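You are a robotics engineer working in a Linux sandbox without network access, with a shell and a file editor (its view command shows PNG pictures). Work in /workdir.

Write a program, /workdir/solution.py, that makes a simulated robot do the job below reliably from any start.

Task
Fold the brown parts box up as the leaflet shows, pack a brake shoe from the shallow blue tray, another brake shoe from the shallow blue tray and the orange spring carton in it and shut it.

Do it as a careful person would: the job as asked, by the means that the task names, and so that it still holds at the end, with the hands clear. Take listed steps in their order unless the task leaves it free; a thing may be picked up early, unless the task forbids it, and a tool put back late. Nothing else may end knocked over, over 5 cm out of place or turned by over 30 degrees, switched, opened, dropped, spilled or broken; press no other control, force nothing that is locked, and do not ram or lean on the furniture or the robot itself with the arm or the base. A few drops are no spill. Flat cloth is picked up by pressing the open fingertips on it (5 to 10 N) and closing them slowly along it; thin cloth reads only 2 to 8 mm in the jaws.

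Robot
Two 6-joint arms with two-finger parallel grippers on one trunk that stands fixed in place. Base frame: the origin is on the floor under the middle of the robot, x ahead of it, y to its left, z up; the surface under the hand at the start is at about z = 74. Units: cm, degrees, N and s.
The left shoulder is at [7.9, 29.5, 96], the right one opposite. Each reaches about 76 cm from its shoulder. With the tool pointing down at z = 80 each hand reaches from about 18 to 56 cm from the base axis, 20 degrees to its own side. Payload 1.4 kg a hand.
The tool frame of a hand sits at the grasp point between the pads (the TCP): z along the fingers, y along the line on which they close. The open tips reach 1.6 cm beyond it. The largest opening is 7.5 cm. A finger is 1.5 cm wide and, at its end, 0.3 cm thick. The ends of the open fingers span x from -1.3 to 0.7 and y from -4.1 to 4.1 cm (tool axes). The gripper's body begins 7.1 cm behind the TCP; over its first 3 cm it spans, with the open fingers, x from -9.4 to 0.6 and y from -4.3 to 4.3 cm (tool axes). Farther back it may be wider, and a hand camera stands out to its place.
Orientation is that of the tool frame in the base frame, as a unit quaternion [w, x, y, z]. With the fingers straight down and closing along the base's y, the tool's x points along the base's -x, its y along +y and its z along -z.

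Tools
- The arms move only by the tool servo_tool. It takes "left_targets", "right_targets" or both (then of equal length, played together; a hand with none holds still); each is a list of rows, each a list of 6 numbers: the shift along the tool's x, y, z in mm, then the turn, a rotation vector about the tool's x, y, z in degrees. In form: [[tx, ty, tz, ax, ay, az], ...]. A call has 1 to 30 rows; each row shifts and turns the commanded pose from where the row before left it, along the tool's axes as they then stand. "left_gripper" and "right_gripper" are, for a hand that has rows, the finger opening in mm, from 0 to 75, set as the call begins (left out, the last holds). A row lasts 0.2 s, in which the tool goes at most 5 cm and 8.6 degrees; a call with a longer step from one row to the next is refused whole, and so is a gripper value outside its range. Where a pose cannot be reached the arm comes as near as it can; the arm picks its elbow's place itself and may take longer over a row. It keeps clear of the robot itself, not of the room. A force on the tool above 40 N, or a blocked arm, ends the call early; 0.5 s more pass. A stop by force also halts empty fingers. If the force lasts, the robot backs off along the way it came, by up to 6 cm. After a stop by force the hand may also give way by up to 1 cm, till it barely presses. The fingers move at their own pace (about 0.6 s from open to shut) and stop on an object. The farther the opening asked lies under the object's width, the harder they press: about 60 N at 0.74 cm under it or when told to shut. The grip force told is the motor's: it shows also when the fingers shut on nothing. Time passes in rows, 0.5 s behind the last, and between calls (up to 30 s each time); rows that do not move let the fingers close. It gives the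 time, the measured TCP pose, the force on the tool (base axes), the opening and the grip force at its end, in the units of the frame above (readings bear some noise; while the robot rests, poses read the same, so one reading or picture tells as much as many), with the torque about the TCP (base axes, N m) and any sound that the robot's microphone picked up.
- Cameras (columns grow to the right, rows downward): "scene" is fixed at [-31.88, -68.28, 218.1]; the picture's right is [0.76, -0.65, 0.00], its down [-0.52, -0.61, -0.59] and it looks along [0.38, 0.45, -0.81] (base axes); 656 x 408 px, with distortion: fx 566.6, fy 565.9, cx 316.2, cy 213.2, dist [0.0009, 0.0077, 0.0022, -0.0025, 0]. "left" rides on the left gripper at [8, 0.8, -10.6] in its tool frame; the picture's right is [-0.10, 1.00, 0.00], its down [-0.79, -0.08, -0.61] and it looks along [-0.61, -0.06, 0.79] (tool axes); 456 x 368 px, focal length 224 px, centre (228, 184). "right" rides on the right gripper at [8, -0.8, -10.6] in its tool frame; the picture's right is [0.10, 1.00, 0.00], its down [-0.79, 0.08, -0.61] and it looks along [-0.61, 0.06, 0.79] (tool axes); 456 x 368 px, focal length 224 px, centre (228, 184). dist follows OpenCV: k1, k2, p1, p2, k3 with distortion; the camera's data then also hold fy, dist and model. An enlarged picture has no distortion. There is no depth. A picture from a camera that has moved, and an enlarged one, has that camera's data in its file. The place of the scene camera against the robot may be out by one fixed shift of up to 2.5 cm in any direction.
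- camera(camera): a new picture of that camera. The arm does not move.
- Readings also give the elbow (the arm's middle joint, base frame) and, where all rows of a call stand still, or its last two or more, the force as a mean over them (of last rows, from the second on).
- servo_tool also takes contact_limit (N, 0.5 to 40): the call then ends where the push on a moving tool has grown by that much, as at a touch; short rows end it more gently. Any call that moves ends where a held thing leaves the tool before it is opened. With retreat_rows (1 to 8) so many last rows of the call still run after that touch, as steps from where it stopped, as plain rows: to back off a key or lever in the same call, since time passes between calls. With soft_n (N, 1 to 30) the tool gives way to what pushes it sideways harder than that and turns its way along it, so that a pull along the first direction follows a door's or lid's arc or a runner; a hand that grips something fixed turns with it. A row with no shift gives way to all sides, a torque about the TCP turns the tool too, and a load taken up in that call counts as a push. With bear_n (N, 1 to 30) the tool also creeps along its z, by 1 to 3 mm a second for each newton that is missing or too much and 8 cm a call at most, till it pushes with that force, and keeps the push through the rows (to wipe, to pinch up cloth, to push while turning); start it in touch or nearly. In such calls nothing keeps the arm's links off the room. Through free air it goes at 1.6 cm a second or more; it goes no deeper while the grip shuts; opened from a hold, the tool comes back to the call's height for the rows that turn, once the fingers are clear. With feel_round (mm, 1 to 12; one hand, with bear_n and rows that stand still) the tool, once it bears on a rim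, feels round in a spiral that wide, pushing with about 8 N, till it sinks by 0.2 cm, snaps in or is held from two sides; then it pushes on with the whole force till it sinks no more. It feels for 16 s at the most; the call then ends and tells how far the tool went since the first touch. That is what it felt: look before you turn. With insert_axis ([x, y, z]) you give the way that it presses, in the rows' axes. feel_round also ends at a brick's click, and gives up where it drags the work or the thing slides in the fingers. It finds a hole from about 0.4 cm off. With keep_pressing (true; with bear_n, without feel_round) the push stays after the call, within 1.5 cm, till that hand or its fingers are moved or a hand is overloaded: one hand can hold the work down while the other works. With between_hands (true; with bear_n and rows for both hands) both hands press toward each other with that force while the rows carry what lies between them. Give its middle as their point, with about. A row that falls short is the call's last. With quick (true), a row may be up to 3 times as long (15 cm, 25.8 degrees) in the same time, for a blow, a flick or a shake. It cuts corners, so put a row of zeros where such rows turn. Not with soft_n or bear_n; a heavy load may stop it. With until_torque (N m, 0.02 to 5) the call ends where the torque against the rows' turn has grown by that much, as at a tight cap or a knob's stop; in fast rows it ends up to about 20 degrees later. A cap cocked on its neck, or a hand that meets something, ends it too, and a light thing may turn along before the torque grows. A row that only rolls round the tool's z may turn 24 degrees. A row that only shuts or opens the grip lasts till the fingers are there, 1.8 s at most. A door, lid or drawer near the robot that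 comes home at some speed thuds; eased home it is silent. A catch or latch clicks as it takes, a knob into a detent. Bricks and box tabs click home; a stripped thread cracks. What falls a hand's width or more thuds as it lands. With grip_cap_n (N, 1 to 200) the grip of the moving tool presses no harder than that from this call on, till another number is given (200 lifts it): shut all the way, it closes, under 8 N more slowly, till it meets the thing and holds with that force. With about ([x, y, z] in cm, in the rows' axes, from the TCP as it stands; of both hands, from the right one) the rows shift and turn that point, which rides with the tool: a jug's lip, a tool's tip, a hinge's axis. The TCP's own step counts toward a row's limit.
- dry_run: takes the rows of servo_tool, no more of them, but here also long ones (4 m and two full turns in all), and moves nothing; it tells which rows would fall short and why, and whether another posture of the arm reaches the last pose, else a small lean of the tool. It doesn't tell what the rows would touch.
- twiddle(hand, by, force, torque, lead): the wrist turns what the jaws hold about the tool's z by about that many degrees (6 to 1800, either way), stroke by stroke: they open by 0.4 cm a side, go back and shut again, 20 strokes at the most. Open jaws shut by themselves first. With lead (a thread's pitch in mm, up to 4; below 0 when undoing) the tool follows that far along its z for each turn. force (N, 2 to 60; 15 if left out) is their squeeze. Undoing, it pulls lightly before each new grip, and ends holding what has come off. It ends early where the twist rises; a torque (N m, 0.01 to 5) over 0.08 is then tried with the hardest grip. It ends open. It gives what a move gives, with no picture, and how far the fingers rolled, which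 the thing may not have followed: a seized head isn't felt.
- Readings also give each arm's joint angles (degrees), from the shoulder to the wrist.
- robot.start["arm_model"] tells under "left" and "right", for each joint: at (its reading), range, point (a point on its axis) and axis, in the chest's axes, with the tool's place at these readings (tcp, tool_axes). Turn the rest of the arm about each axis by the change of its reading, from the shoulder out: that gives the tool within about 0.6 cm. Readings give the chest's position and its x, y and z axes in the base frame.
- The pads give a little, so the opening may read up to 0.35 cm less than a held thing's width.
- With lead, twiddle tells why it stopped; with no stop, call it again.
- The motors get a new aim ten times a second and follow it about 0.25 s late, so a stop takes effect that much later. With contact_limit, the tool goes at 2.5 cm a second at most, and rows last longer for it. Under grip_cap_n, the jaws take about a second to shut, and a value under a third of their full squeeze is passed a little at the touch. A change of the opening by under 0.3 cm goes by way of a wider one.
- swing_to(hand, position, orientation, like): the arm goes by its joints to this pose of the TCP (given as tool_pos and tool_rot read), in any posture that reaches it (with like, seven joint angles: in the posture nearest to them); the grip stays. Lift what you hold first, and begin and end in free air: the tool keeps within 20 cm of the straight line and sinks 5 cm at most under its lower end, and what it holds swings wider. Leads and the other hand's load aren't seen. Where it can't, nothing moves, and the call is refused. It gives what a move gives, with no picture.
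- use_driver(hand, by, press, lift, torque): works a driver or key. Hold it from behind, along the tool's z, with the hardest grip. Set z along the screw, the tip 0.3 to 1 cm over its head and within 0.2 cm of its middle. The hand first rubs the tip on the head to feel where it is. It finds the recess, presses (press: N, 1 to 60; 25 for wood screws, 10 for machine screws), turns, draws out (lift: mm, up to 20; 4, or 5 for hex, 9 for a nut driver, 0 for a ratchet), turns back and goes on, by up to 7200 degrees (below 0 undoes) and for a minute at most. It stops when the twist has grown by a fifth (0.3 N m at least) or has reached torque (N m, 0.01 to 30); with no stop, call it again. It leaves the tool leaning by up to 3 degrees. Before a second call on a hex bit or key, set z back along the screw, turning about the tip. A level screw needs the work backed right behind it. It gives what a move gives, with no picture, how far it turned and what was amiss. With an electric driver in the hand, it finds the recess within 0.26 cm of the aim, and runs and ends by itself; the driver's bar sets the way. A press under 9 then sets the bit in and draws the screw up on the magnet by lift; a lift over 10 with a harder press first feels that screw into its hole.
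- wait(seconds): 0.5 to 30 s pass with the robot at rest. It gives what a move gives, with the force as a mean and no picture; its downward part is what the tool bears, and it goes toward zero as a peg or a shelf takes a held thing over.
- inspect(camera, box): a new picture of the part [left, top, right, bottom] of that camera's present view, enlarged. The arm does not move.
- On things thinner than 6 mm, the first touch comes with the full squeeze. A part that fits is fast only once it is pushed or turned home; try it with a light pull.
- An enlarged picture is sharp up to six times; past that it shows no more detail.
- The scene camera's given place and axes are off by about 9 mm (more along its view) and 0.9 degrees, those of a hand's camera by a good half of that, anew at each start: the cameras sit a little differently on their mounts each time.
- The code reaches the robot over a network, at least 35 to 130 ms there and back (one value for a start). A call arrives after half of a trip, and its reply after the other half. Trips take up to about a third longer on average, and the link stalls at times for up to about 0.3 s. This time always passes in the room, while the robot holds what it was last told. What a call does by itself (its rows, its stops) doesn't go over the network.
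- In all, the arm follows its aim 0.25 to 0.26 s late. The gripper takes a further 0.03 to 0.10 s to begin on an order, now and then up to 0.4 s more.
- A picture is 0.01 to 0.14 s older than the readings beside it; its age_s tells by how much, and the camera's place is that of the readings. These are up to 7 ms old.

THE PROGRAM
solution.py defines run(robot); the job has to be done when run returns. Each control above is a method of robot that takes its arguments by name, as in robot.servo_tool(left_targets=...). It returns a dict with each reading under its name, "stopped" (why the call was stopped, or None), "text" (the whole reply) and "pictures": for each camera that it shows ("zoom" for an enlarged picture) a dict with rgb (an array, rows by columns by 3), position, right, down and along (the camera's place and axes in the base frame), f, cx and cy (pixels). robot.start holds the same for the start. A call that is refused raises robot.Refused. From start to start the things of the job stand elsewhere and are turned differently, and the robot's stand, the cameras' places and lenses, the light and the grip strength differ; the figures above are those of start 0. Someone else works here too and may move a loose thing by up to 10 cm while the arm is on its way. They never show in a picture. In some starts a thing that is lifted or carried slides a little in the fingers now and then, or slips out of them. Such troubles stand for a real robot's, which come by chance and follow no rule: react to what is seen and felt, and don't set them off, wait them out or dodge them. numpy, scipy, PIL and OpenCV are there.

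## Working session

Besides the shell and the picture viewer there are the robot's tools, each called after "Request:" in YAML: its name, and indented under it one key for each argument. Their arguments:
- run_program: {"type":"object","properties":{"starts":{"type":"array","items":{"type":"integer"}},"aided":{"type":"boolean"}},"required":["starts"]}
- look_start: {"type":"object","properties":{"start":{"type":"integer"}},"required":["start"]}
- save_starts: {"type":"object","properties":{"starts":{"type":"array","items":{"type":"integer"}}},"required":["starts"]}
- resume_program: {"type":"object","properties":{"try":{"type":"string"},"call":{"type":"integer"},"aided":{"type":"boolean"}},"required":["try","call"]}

Start 0 reads:
time: 0.0
left_tool_pos: [32.92, 21.68, 99.01]
left_tool_rot: [-0.002, 0.0, 1.0, -0.003]
left_wrist_force: [-0.2, -0.5, 0.1]
left_moment: [-0.01, 0.02, 0.0]
left_opening: 7.5
left_grip_force: 0.0
left_joint angles: [14.6, 11.5, 0.0, 89.7, 78.9, 89.6, 14.7]
left_elbow: [13.03, 28.19, 121.62]
right_tool_pos: [31.14, -12.12, 95.29]
right_tool_rot: [0.004, 0.0, 1.0, 0.006]
right_wrist_force: [-0.5, 1.2, 0.0]
right_moment: [-0.02, 0.02, -0.02]
right_opening: 7.54
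right_grip_force: 0.1
right_joint angles: [31.0, 15.6, 0.0, 92.9, 70.8, 89.6, 30.9]
right_elbow: [13.72, -25.39, 121.38]
chest position: [0.01, -0.01, 96.01]
chest axes: [[1.0, 0.0, 0.0], [0.0, 1.0, 0.0], [0.0, 0.0, 1.0]]
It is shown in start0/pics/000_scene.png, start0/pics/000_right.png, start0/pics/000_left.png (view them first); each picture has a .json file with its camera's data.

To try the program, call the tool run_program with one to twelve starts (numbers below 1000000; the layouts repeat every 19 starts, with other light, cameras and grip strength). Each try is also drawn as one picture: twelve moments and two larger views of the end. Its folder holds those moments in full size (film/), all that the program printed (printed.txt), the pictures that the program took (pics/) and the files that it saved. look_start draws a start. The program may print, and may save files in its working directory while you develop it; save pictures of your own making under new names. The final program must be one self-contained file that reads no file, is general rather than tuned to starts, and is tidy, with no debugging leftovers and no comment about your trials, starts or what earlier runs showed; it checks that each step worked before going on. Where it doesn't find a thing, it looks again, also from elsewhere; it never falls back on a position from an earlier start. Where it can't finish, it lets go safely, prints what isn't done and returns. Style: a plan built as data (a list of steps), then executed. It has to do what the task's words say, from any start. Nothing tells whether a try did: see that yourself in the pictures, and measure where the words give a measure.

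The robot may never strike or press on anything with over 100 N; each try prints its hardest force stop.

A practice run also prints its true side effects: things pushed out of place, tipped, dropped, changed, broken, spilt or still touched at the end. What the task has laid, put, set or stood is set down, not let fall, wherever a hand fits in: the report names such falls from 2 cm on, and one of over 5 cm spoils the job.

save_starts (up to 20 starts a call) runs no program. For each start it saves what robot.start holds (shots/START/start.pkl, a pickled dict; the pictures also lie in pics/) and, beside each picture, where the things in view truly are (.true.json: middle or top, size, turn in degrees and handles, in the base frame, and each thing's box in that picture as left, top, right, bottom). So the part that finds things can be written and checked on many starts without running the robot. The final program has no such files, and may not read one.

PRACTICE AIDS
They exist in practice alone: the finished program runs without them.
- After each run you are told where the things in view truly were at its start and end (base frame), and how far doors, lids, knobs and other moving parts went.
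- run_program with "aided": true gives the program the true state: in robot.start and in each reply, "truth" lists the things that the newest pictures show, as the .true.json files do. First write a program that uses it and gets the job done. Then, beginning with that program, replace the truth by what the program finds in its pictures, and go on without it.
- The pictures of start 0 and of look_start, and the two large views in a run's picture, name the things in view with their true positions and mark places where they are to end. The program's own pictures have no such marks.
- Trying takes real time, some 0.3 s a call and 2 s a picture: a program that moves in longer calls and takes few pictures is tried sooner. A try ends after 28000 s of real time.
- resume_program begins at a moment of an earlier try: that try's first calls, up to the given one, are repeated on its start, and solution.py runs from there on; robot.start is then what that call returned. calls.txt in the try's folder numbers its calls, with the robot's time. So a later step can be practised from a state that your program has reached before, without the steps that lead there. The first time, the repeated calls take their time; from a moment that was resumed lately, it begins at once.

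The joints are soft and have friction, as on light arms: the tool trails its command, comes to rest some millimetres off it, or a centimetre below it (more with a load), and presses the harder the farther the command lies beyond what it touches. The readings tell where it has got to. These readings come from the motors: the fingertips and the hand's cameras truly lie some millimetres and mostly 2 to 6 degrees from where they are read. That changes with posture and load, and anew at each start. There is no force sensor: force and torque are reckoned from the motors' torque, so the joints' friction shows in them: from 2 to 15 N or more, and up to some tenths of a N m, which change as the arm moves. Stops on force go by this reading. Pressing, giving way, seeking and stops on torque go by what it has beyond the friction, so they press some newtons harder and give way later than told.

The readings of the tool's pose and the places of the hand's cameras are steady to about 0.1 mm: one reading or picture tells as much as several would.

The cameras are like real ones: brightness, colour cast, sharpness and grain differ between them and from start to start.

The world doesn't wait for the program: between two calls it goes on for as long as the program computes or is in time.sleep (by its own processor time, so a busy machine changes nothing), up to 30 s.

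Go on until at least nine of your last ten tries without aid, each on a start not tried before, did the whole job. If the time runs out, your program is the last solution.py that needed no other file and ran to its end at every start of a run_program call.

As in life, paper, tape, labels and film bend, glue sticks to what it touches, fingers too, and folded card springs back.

```bash
cd /workdir; ls -laR . | head -50; cat start0/pics/*.json; nproc; free -g; python3 -c "import cv2, scipy, numpy; print(cv2.__version__, scipy.__version__, numpy.__version__)"
```

```text
.:
total 16
drwxr-xr-x  4 agent agent 4096 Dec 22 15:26 .
drwxr-xr-x 22 root  root  4096 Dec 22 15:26 ..
drwxr-xr-x  2 agent agent 4096 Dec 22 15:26 pics
drwxr-xr-x  3 agent agent 4096 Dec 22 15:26 start0

./pics:
total 8
drwxr-xr-x 2 agent agent 4096 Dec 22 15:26 .
drwxr-xr-x 4 agent agent 4096 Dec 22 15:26 ..

./start0:
total 12
drwxr-xr-x 3 agent agent 4096 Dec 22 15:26 .
drwxr-xr-x 4 agent agent 4096 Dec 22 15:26 ..
drwxr-xr-x 2 agent agent 4096 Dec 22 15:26 pics

./start0/pics:
total 832
drwxr-xr-x 2 agent agent   4096 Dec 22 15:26 .
drwxr-xr-x 3 agent agent   4096 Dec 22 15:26 ..
-rw-r--r-- 1 agent agent    197 Jan  1  1970 000_left.json
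-rw-r--r-- 1 agent agent 221229 Jan  1  1970 000_left.png
-rw-r--r-- 1 agent agent    196 Jan  1  1970 000_right.json
-rw-r--r-- 1 agent agent 238552 Jan  1  1970 000_right.png
-rw-r--r-- 1 agent agent    275 Jan  1  1970 000_scene.json
-rw-r--r-- 1 agent agent 363563 Jan  1  1970 000_scene.png
{"position": [24.97, 22.48, 109.7], "right": [0.0968, 0.9953, -0.0052], "down": [0.7889, -0.0735, 0.6102], "along": [0.6069, -0.0631, -0.7922], "f": 224.3, "cx": 228.0, "cy": 184.0, "age_s": 0.018}{"position": [23.06, -13.04, 105.86], "right": [-0.0988, 0.995, 0.0136], "down": [0.7826, 0.0693, 0.6186], "along": [0.6146, 0.0718, -0.7856], "f": 224.3, "cx": 228.0, "cy": 184.0, "age_s": 0.043}{"position": [-31.88, -68.28, 218.1], "right": [0.7614, -0.6482, 0.0], "down": [-0.5232, -0.6146, -0.5904], "along": [0.3827, 0.4496, -0.8071], "f": 566.6, "cx": 316.2, "cy": 213.2, "fy": 565.9, "dist": [0.0009, 0.0077, 0.0022, -0.0025, 0], "model": "radial", "age_s": 0.084}2
               total        used        free      shared  buff/cache   available
Mem:               3           0           3           0           0           3
Swap:              0           0           0
4.12.0 1.16.1 2.3.5
```

View /workdir/start0/pics/000_scene.png

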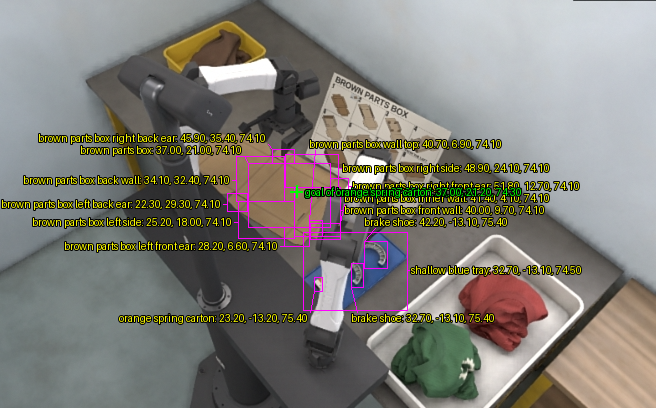

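View /workdir/start0/pics/000_right.png

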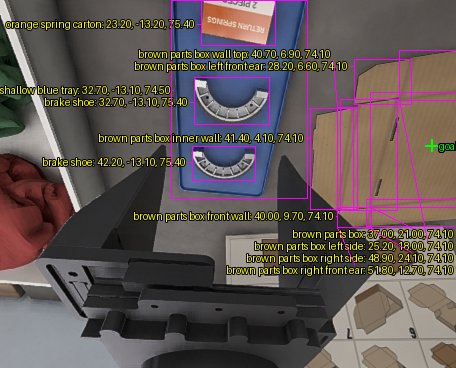

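View /workdir/start0/pics/000_left.png

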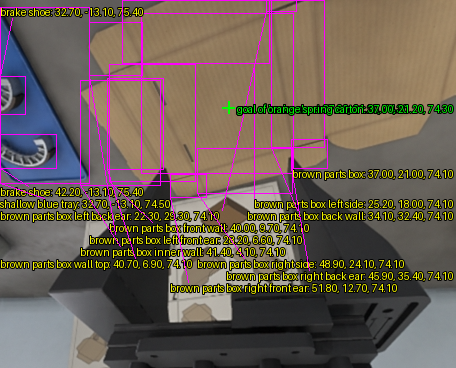

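Request:
save_starts:
  starts: [0,1,2,3,4,5,6,7,8,9,10,11,12,13,14,15,16,17,18]

```text
shots/0: start.pkl, pics/000_scene.true.json, pics/000_right.true.json, pics/000_left.true.json
shots/1: start.pkl, pics/000_scene.true.json, pics/000_right.true.json, pics/000_left.true.json
shots/2: start.pkl, pics/000_scene.true.json, pics/000_right.true.json, pics/000_left.true.json
shots/3: start.pkl, pics/000_scene.true.json, pics/000_right.true.json, pics/000_left.true.json
shots/4: start.pkl, pics/000_scene.true.json, pics/000_right.true.json, pics/000_left.true.json
shots/5: start.pkl, pics/000_scene.true.json, pics/000_right.true.json, pics/000_left.true.json
shots/6: start.pkl, pics/000_scene.true.json, pics/000_right.true.json, pics/000_left.true.json
shots/7: start.pkl, pics/000_scene.true.json, pics/000_right.true.json, pics/000_left.true.json
shots/8: start.pkl, pics/000_scene.true.json, pics/000_right.true.json, pics/000_left.true.json
shots/9: start.pkl, pics/000_scene.true.json, pics/000_right.true.json, pics/000_left.true.json
shots/10: start.pkl, pics/000_scene.true.json, pics/000_right.true.json, pics/000_left.true.json
shots/11: start.pkl, pics/000_scene.true.json, pics/000_right.true.json, pics/000_left.true.json
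shots/12: start.pkl, pics/000_scene.true.json, pics/000_right.true.json, pics/000_left.true.json
shots/13: start.pkl, pics/000_scene.true.json, pics/000_right.true.json, pics/000_left.true.json
shots/14: start.pkl, pics/000_scene.true.json, pics/000_right.true.json, pics/000_left.true.json
shots/15: start.pkl, pics/000_scene.true.json, pics/000_right.true.json, pics/000_left.true.json
shots/16: start.pkl, pics/000_scene.true.json, pics/000_right.true.json, pics/000_left.true.json
shots/17: start.pkl, pics/000_scene.true.json, pics/000_right.true.json, pics/000_left.true.json
shots/18: start.pkl, pics/000_scene.true.json, pics/000_right.true.json, pics/000_left.true.json
```

```bash
cd /workdir; ls -la shots/0 shots/0/pics; cat shots/0/pics/000_scene.true.json; echo; python3 -c "
import pickle
d=pickle.load(open('shots/0/start.pkl','rb'))
for k,v in d.items():
    if k=='pictures':
        for c,p in v.items(): print(c,{kk:(vv if kk!='rgb' else vv.shape) for kk,vv in p.items()})
    else: print(k,':',v)
"
```

```text
shots/0:
total 1788
drwxr-xr-x  3 agent agent    4096 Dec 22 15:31 .
drwxr-xr-x 21 agent agent    4096 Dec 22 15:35 ..
drwxr-xr-x  2 agent agent    4096 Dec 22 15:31 pics
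-rw-r--r--  1 agent agent 1814541 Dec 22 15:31 start.pkl

shots/0/pics:
total 788
drwxr-xr-x 2 agent agent   4096 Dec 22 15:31 .
drwxr-xr-x 3 agent agent   4096 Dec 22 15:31 ..
-rw-r--r-- 1 agent agent    197 Jan  1  1970 000_left.json
-rw-r--r-- 1 agent agent 202774 Jan  1  1970 000_left.png
-rw-r--r-- 1 agent agent   3198 Jan  1  1970 000_left.true.json
-rw-r--r-- 1 agent agent    196 Jan  1  1970 000_right.json
-rw-r--r-- 1 agent agent 220967 Jan  1  1970 000_right.png
-rw-r--r-- 1 agent agent   3158 Jan  1  1970 000_right.true.json
-rw-r--r-- 1 agent agent    275 Jan  1  1970 000_scene.json
-rw-r--r-- 1 agent agent 347025 Jan  1  1970 000_scene.png
-rw-r--r-- 1 agent agent   3255 Jan  1  1970 000_scene.true.json
{"time_s": 0.0, "things": [{"name": "brown parts box", "centre": [37.0, 21.0, 74.1], "size": [19.3, 18.3, 0.3], "yaw": 15.0, "tilt": 0, "foot_top_z": [74.0, 74.3], "box": [248, 163, 330, 227]}, {"name": "brake shoe", "centre": [42.2, -13.1, 75.4], "size": [9.5, 5.0, 2.0], "yaw": -86.0, "tilt": 0, "foot_top_z": [74.4, 76.4], "box": [364, 241, 387, 268]}, {"name": "brown parts box inside", "top": [37.0, 21.2, 74.3], "size": [16.6, 14.6], "yaw": 15.0}, {"name": "brake shoe", "centre": [32.7, -13.1, 75.4], "size": [9.5, 5.0, 2.0], "yaw": -93.0, "tilt": 0, "foot_top_z": [74.4, 76.4], "box": [351, 263, 363, 287]}, {"name": "orange spring carton", "centre": [23.2, -13.2, 75.4], "size": [7.5, 4.0, 2.0], "yaw": -93.0, "tilt": 0, "foot_top_z": [74.4, 76.4], "box": [314, 277, 322, 291]}, {"name": "shallow blue tray", "centre": [32.7, -13.1, 74.5], "size": [15.0, 32.0, 1.0], "yaw": -89.0, "tilt": 0, "foot_top_z": [74.0, 75.0], "box": [303, 232, 407, 310]}, {"name": "brown parts box left side", "centre": [25.2, 18.0, 74.1], "moves": "turns", "axis": [-0.25, 0.97, 0.0], "pivot":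 [27.7, 18.6, 74.1], "now": 0.0, "shut_open": [90.0, 0.0], "box": [238, 201, 294, 238]}, {"name": "brown parts box back wall", "centre": [34.1, 32.4, 74.1], "moves": "turns", "axis": [0.97, 0.25, 0.0], "pivot": [34.7, 29.9, 74.1], "now": -0.0, "shut_open": [90.0, 0.0], "box": [236, 156, 284, 201]}, {"name": "brown parts box left back ear", "centre": [22.3, 29.3, 74.1], "handles": [[22.7, 31.7, 74.1]], "moves": "turns", "axis": [0.97, 0.25, 0.0], "pivot": [22.9, 26.5, 74.1], "now": 0.0, "shut_open": [90.0, 0.0], "box": [227, 193, 247, 211]}, {"name": "brown parts box front wall", "centre": [40.0, 9.7, 74.1], "moves": "turns", "axis": [-0.97, -0.25, 0.0], "pivot": [39.3, 12.2, 74.1], "now": -0.0, "shut_open": [90.0, 0.0], "box": [294, 187, 340, 236]}, {"name": "brown parts box left front ear", "centre": [28.2, 6.6, 74.1], "handles": [[29.7, 4.7, 74.1]], "moves": "turns", "axis": [-0.97, -0.25, 0.0], "pivot": [27.4, 9.4, 74.1], "now": -0.0, "shut_open": [90.0, 0.0], "box": [284, 227, 309, 246]}, {"name": "brown parts box inner wall", "centre": [41.4, 4.1, 74.1], "handles": [[41.9, 2.5, 74.1]], "moves": "turns", "axis": [-0.97, -0.25, 0.0], "pivot": [40.8, 6.6, 74.1], "now": -0.0, "shut_open": [90.0, 0.0], "box": [310, 223, 340, 239]}, {"name": "brown parts box right side", "centre": [48.9, 24.1, 74.1], "moves": "turns", "axis": [0.25, -0.97, 0.0], "pivot": [46.4, 23.5, 74.1], "now": 0.0, "shut_open": [90.0, 0.0], "box": [285, 154, 338, 187]}, {"name": "brown parts box wall top", "centre": [40.7, 6.9, 74.1], "moves": "turns", "axis": [-0.97, -0.25, 0.0], "pivot": [40.6, 7.2, 74.1], "now": -0.0, "shut_open": [90.0, 0.0], "box": [309, 220, 322, 236]}, {"name": "brown parts box right back ear", "centre": [45.9, 35.4, 74.1], "handles": [[45.0, 37.4, 74.1]], "moves": "turns", "axis":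 [0.97, 0.25, 0.0], "pivot": [46.7, 32.7, 74.1], "now": 0.0, "shut_open": [90.0, 0.0], "box": [272, 149, 294, 163]}, {"name": "brown parts box right front ear", "centre": [51.8, 12.7, 74.1], "handles": [[52.0, 10.4, 74.1]], "moves": "turns", "axis": [-0.97, -0.25, 0.0], "pivot": [51.1, 15.6, 74.1], "now": -0.0, "shut_open": [90.0, 0.0], "box": [330, 178, 348, 192]}]}
stopped : None
text : time: 0.0
left_tool_pos: [32.92, 21.68, 99.01]
left_tool_rot: [-0.002, 0.0, 1.0, -0.003]
left_wrist_force: [-0.2, -0.5, 0.1]
left_moment: [-0.01, 0.02, 0.0]
left_opening: 7.5
left_grip_force: 0.0
left_joint angles: [14.6, 11.5, 0.0, 89.7, 78.9, 89.6, 14.7]
left_elbow: [13.03, 28.19, 121.62]
right_tool_pos: [31.14, -12.12, 95.29]
right_tool_rot: [0.004, 0.0, 1.0, 0.006]
right_wrist_force: [-0.5, 1.2, 0.0]
right_moment: [-0.02, 0.02, -0.02]
right_opening: 7.54
right_grip_force: 0.1
right_joint angles: [31.0, 15.6, 0.0, 92.9, 70.8, 89.6, 30.9]
right_elbow: [13.72, -25.39, 121.38]
chest position: [0.01, -0.01, 96.01]
chest axes: [[1.0, 0.0, 0.0], [0.0, 1.0, 0.0], [0.0, 0.0, 1.0]]
time : 0.0
left_tool_pos : [32.92, 21.68, 99.01]
left_tool_rot : [-0.002, 0.0, 1.0, -0.003]
left_wrist_force : [-0.2, -0.5, 0.1]
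left_moment : [-0.01, 0.02, 0.0]
left_opening : 7.5
left_grip_force : 0.0
left_joint angles : [14.6, 11.5, 0.0, 89.7, 78.9, 89.6, 14.7]
left_elbow : [13.03, 28.19, 121.62]
right_tool_pos : [31.14, -12.12, 95.29]
right_tool_rot : [0.004, 0.0, 1.0, 0.006]
right_wrist_force : [-0.5, 1.2, 0.0]
right_moment : [-0.02, 0.02, -0.02]
right_opening : 7.54
right_grip_force : 0.1
right_joint angles : [31.0, 15.6, 0.0, 92.9, 70.8, 89.6, 30.9]
right_elbow : [13.72, -25.39, 121.38]
chest position : [0.01, -0.01, 96.01]
chest axes : [[1.0, 0.0, 0.0], [0.0, 1.0, 0.0], [0.0, 0.0, 1.0]]
scene {'position': array([-31.88, -68.28, 218.1 ]), 'right': array([ 0.7614, -0.6482,  0.    ]), 'down': array([-0.5232, -0.6146, -0.5904]), 'along': array([ 0.3827,  0.4496, -0.8071]), 'f': 566.6, 'cx': 316.2, 'cy': 213.2, 'fy': 565.9, 'dist': array([ 0.0009,  0.0077,  0.0022, -0.0025,  0.    ]), 'model': 'radial', 'age_s': 0.084, 'rgb': (408, 656, 3)}
right {'position': array([ 23.06, -13.04, 105.86]), 'right': array([-0.0988,  0.995 ,  0.0136]), 'down': array([0.7826, 0.0693, 0.6186]), 'along': array([ 0.6146,  0.0718, -0.7856]), 'f': 224.3, 'cx': 228.0, 'cy': 184.0, 'age_s': 0.043, 'rgb': (368, 456, 3)}
left {'position': array([ 24.97,  22.48, 109.7 ]), 'right': array([ 0.0968,  0.9953, -0.0052]), 'down': array([ 0.7889, -0.0735,  0.6102]), 'along': array([ 0.6069, -0.0631, -0.7922]), 'f': 224.3, 'cx': 228.0, 'cy': 184.0, 'age_s': 0.018, 'rgb': (368, 456, 3)}
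arm_model : {'left': {'at': [14.64, 11.47, 0.0, 89.69, 78.92, 89.57, 14.68], 'range': [[-148.0, 173.0], [-88.0, 118.0], [0.0, 0.0], [2.0, 175.0], [-88.0, 88.0], [2.0, 178.0], [-118.0, 118.0]], 'point': [[6.0, 30.0, -4.09], [7.93, 29.49, 0.0], [7.93, 29.49, 0.0], [13.02, 28.16, 25.87], [37.4, 21.79, 27.02], [41.21, 20.8, 19.61], [37.37, 21.77, 16.09]], 'axis': [[0.0, 0.0, -1.0], [0.2528, 0.9675, 0.0], [0.0, 0.0, 0.0], [0.2528, 0.9675, 0.0], [0.2528, 0.9675, 0.0], [0.9675, -0.2528, -0.0014], [0.0033, 0.0069, 1.0]], 'slides': [False, False, False, False, False, False, False], 'tcp': [32.93, 21.68, 3.0], 'tool_axes': [[-1.0, -0.0007, 0.0033], [-0.0007, 1.0, -0.0069], [-0.0033, -0.0069, -1.0]]}, 'right': {'at': [30.96, 15.63, 0.0, 92.86, 70.83, 89.59, 30.92], 'range': [[-148.0, 173.0], [-88.0, 118.0], [0.0, 0.0], [2.0, 175.0], [-88.0, 88.0], [2.0, 178.0], [-118.0, 118.0]], 'point': [[6.0, -30.0, -4.09], [7.71, -28.97, 0.0], [7.71, -28.97, 0.0], [13.81, -25.31, 25.42], [35.37, -12.38, 23.35], [38.83, -10.3, 15.99], [35.47, -12.29, 12.42]], 'axis': [[0.0, 0.0, 1.0], [-0.5145, 0.8575, 0.0], [0.0, 0.0, 0.0], [-0.5145, 0.8575, 0.0], [-0.5145, 0.8575, 0.0], [-0.8574, -0.5145, -0.0119], [0.0065, 0.0123, -0.9999]], 'slides': [False, False, False, False, False, False, False], 'tcp': [31.15, -12.13, -0.71], 'tool_axes': [[-1.0, -0.0007, -0.0065], [-0.0008, 0.9999, 0.0123], [0.0065, 0.0123, -0.9999]]}}
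```

```bash
cd /workdir; mkdir -p v; python3 -c "
from PIL import Image
im=Image.open('shots/0/pics/000_scene.png'); im.resize((1640,1020),Image.LANCZOS).save('v/a.png')
W=Image.new('RGB',(656*3,408*4))
for i in range(12):
    W.paste(Image.open(f'shots/{i+1}/pics/000_scene.png'),(656*(i%3),408*(i//3)))
W.save('v/b.png')
"
python3 -c "
import json
for i in range(19):
    t=json.load(open(f'shots/{i}/pics/000_scene.true.json'))['things']
    print(i)
    for x in t:
        if 'moves' not in x: print('   ',x['name'],x.get('centre',x.get('top')),x['size'],x['yaw'])
    print('   ',[x['name'][16:] for x in t if 'moves' in x])
"
```

```text
0
    brown parts box [37.0, 21.0, 74.1] [19.3, 18.3, 0.3] 15.0
    brake shoe [42.2, -13.1, 75.4] [9.5, 5.0, 2.0] -86.0
    brown parts box inside [37.0, 21.2, 74.3] [16.6, 14.6] 15.0
    brake shoe [32.7, -13.1, 75.4] [9.5, 5.0, 2.0] -93.0
    orange spring carton [23.2, -13.2, 75.4] [7.5, 4.0, 2.0] -93.0
    shallow blue tray [32.7, -13.1, 74.5] [15.0, 32.0, 1.0] -89.0
    ['left side', 'back wall', 'left back ear', 'front wall', 'left front ear', 'inner wall', 'right side', 'wall top', 'right back ear', 'right front ear']
1
    brown parts box [30.0, 16.0, 74.1] [19.3, 18.3, 0.3] -7.0
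    brake shoe [42.9, -17.6, 75.4] [9.5, 5.0, 2.0] -99.0
    brown parts box inside [30.1, 16.2, 74.3] [16.6, 14.6] -7.0
    brake shoe [33.6, -15.6, 75.4] [9.5, 5.0, 2.0] -106.0
    orange spring carton [24.4, -13.6, 75.4] [7.5, 4.0, 2.0] -106.0
    shallow blue tray [33.7, -15.6, 74.5] [15.0, 32.0, 1.0] -102.0
    ['inner wall', 'wall top', 'front wall', 'right front ear', 'right side', 'left side', 'back wall', 'left front ear', 'right back ear', 'left back ear']
2
    brown parts box [38.5, 23.3, 74.1] [19.3, 18.3, 0.3] 3.0
    brake shoe [33.9, -11.4, 75.4] [9.5, 5.0, 2.0] -106.0
    brown parts box inside [38.5, 23.4, 74.3] [16.6, 14.6] 3.0
    brake shoe [43.2, -13.3, 75.4] [9.5, 5.0, 2.0] -99.0
    orange spring carton [24.6, -9.4, 75.4] [7.5, 4.0, 2.0] -106.0
    shallow blue tray [33.9, -11.4, 74.5] [15.0, 32.0, 1.0] -102.0
    ['back wall', 'left side', 'left back ear', 'inner wall', 'right side', 'front wall', 'right back ear', 'wall top', 'left front ear', 'lid']
3
    brown parts box [34.9, 12.5, 74.1] [19.3, 18.3, 0.3] -13.0
    brake shoe [39.2, -22.7, 75.4] [9.5, 5.0, 2.0] -96.0
    brown parts box inside [35.0, 12.6, 74.3] [16.6, 14.6] -13.0
    brake shoe [48.7, -23.0, 75.4] [9.5, 5.0, 2.0] -89.0
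    orange spring carton [29.7, -22.3, 75.4] [7.5, 4.0, 2.0] -96.0
    shallow blue tray [39.2, -22.7, 74.5] [15.0, 32.0, 1.0] -92.0
    ['front wall', 'wall top', 'inner wall', 'left side', 'left front ear', 'right side', 'right front ear', 'back wall', 'left back ear', 'right back ear']
4
    brown parts box [35.9, 16.4, 74.1] [19.3, 18.3, 0.3] -12.0
    brake shoe [27.2, -23.4, 75.4] [9.5, 5.0, 2.0] 88.0
    brown parts box inside [36.0, 16.6, 74.3] [16.6, 14.6] -12.0
    brake shoe [36.7, -24.3, 75.4] [9.5, 5.0, 2.0] 81.0
    orange spring carton [46.1, -25.1, 75.4] [7.5, 4.0, 2.0] 81.0
    shallow blue tray [36.6, -24.3, 74.5] [15.0, 32.0, 1.0] 85.0
    ['front wall', 'wall top', 'inner wall', 'left front ear', 'left side', 'right front ear', 'right side', 'back wall', 'left back ear', 'right back ear']
5
    brown parts box [27.2, 23.4, 74.1] [19.3, 18.3, 0.3] -19.0
    brake shoe [32.3, -13.5, 75.4] [9.5, 5.0, 2.0] 70.0
    brown parts box inside [27.3, 23.6, 74.3] [16.6, 14.6] -19.0
    brake shoe [41.0, -17.2, 75.4] [9.5, 5.0, 2.0] 63.0
    orange spring carton [49.8, -20.9, 75.4] [7.5, 4.0, 2.0] 63.0
    shallow blue tray [41.0, -17.2, 74.5] [15.0, 32.0, 1.0] 67.0
    ['right side', 'back wall', 'right back ear', 'front wall', 'right front ear', 'wall top', 'left side', 'inner wall', 'left back ear', 'lid']
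6
    brown parts box [35.8, 14.8, 74.1] [19.3, 18.3, 0.3] 21.0
    brake shoe [31.6, -23.0, 75.4] [9.5, 5.0, 2.0] -96.0
    brown parts box inside [35.7, 15.0, 74.3] [16.6, 14.6] 21.0
    brake shoe [41.1, -23.3, 75.4] [9.5, 5.0, 2.0] -89.0
    shallow blue tray [31.7, -23.0, 74.5] [15.0, 32.0, 1.0] -92.0
    ['left side', 'front wall', 'left front ear', 'back wall', 'left back ear', 'wall top', 'inner wall', 'right side', 'right front ear', 'right back ear', 'lid']
7
    brown parts box [30.8, 20.2, 74.1] [19.3, 18.3, 0.3] 7.0
    brake shoe [37.7, -17.6, 75.4] [9.5, 5.0, 2.0] -86.0
    brown parts box inside [30.8, 20.4, 74.3] [16.6, 14.6] 7.0
    brake shoe [47.1, -16.2, 75.4] [9.5, 5.0, 2.0] -79.0
    orange spring carton [28.4, -18.9, 75.4] [7.5, 4.0, 2.0] -86.0Traceback (most recent call last):
  File "<string>", line 7, in <module>
    if 'moves' not in x: print('   ',x['name'],x.get('centre',x.get('top')),x['size'],x['yaw'])
                                                                            ~^^^^^^^^
KeyError: 'size'
```

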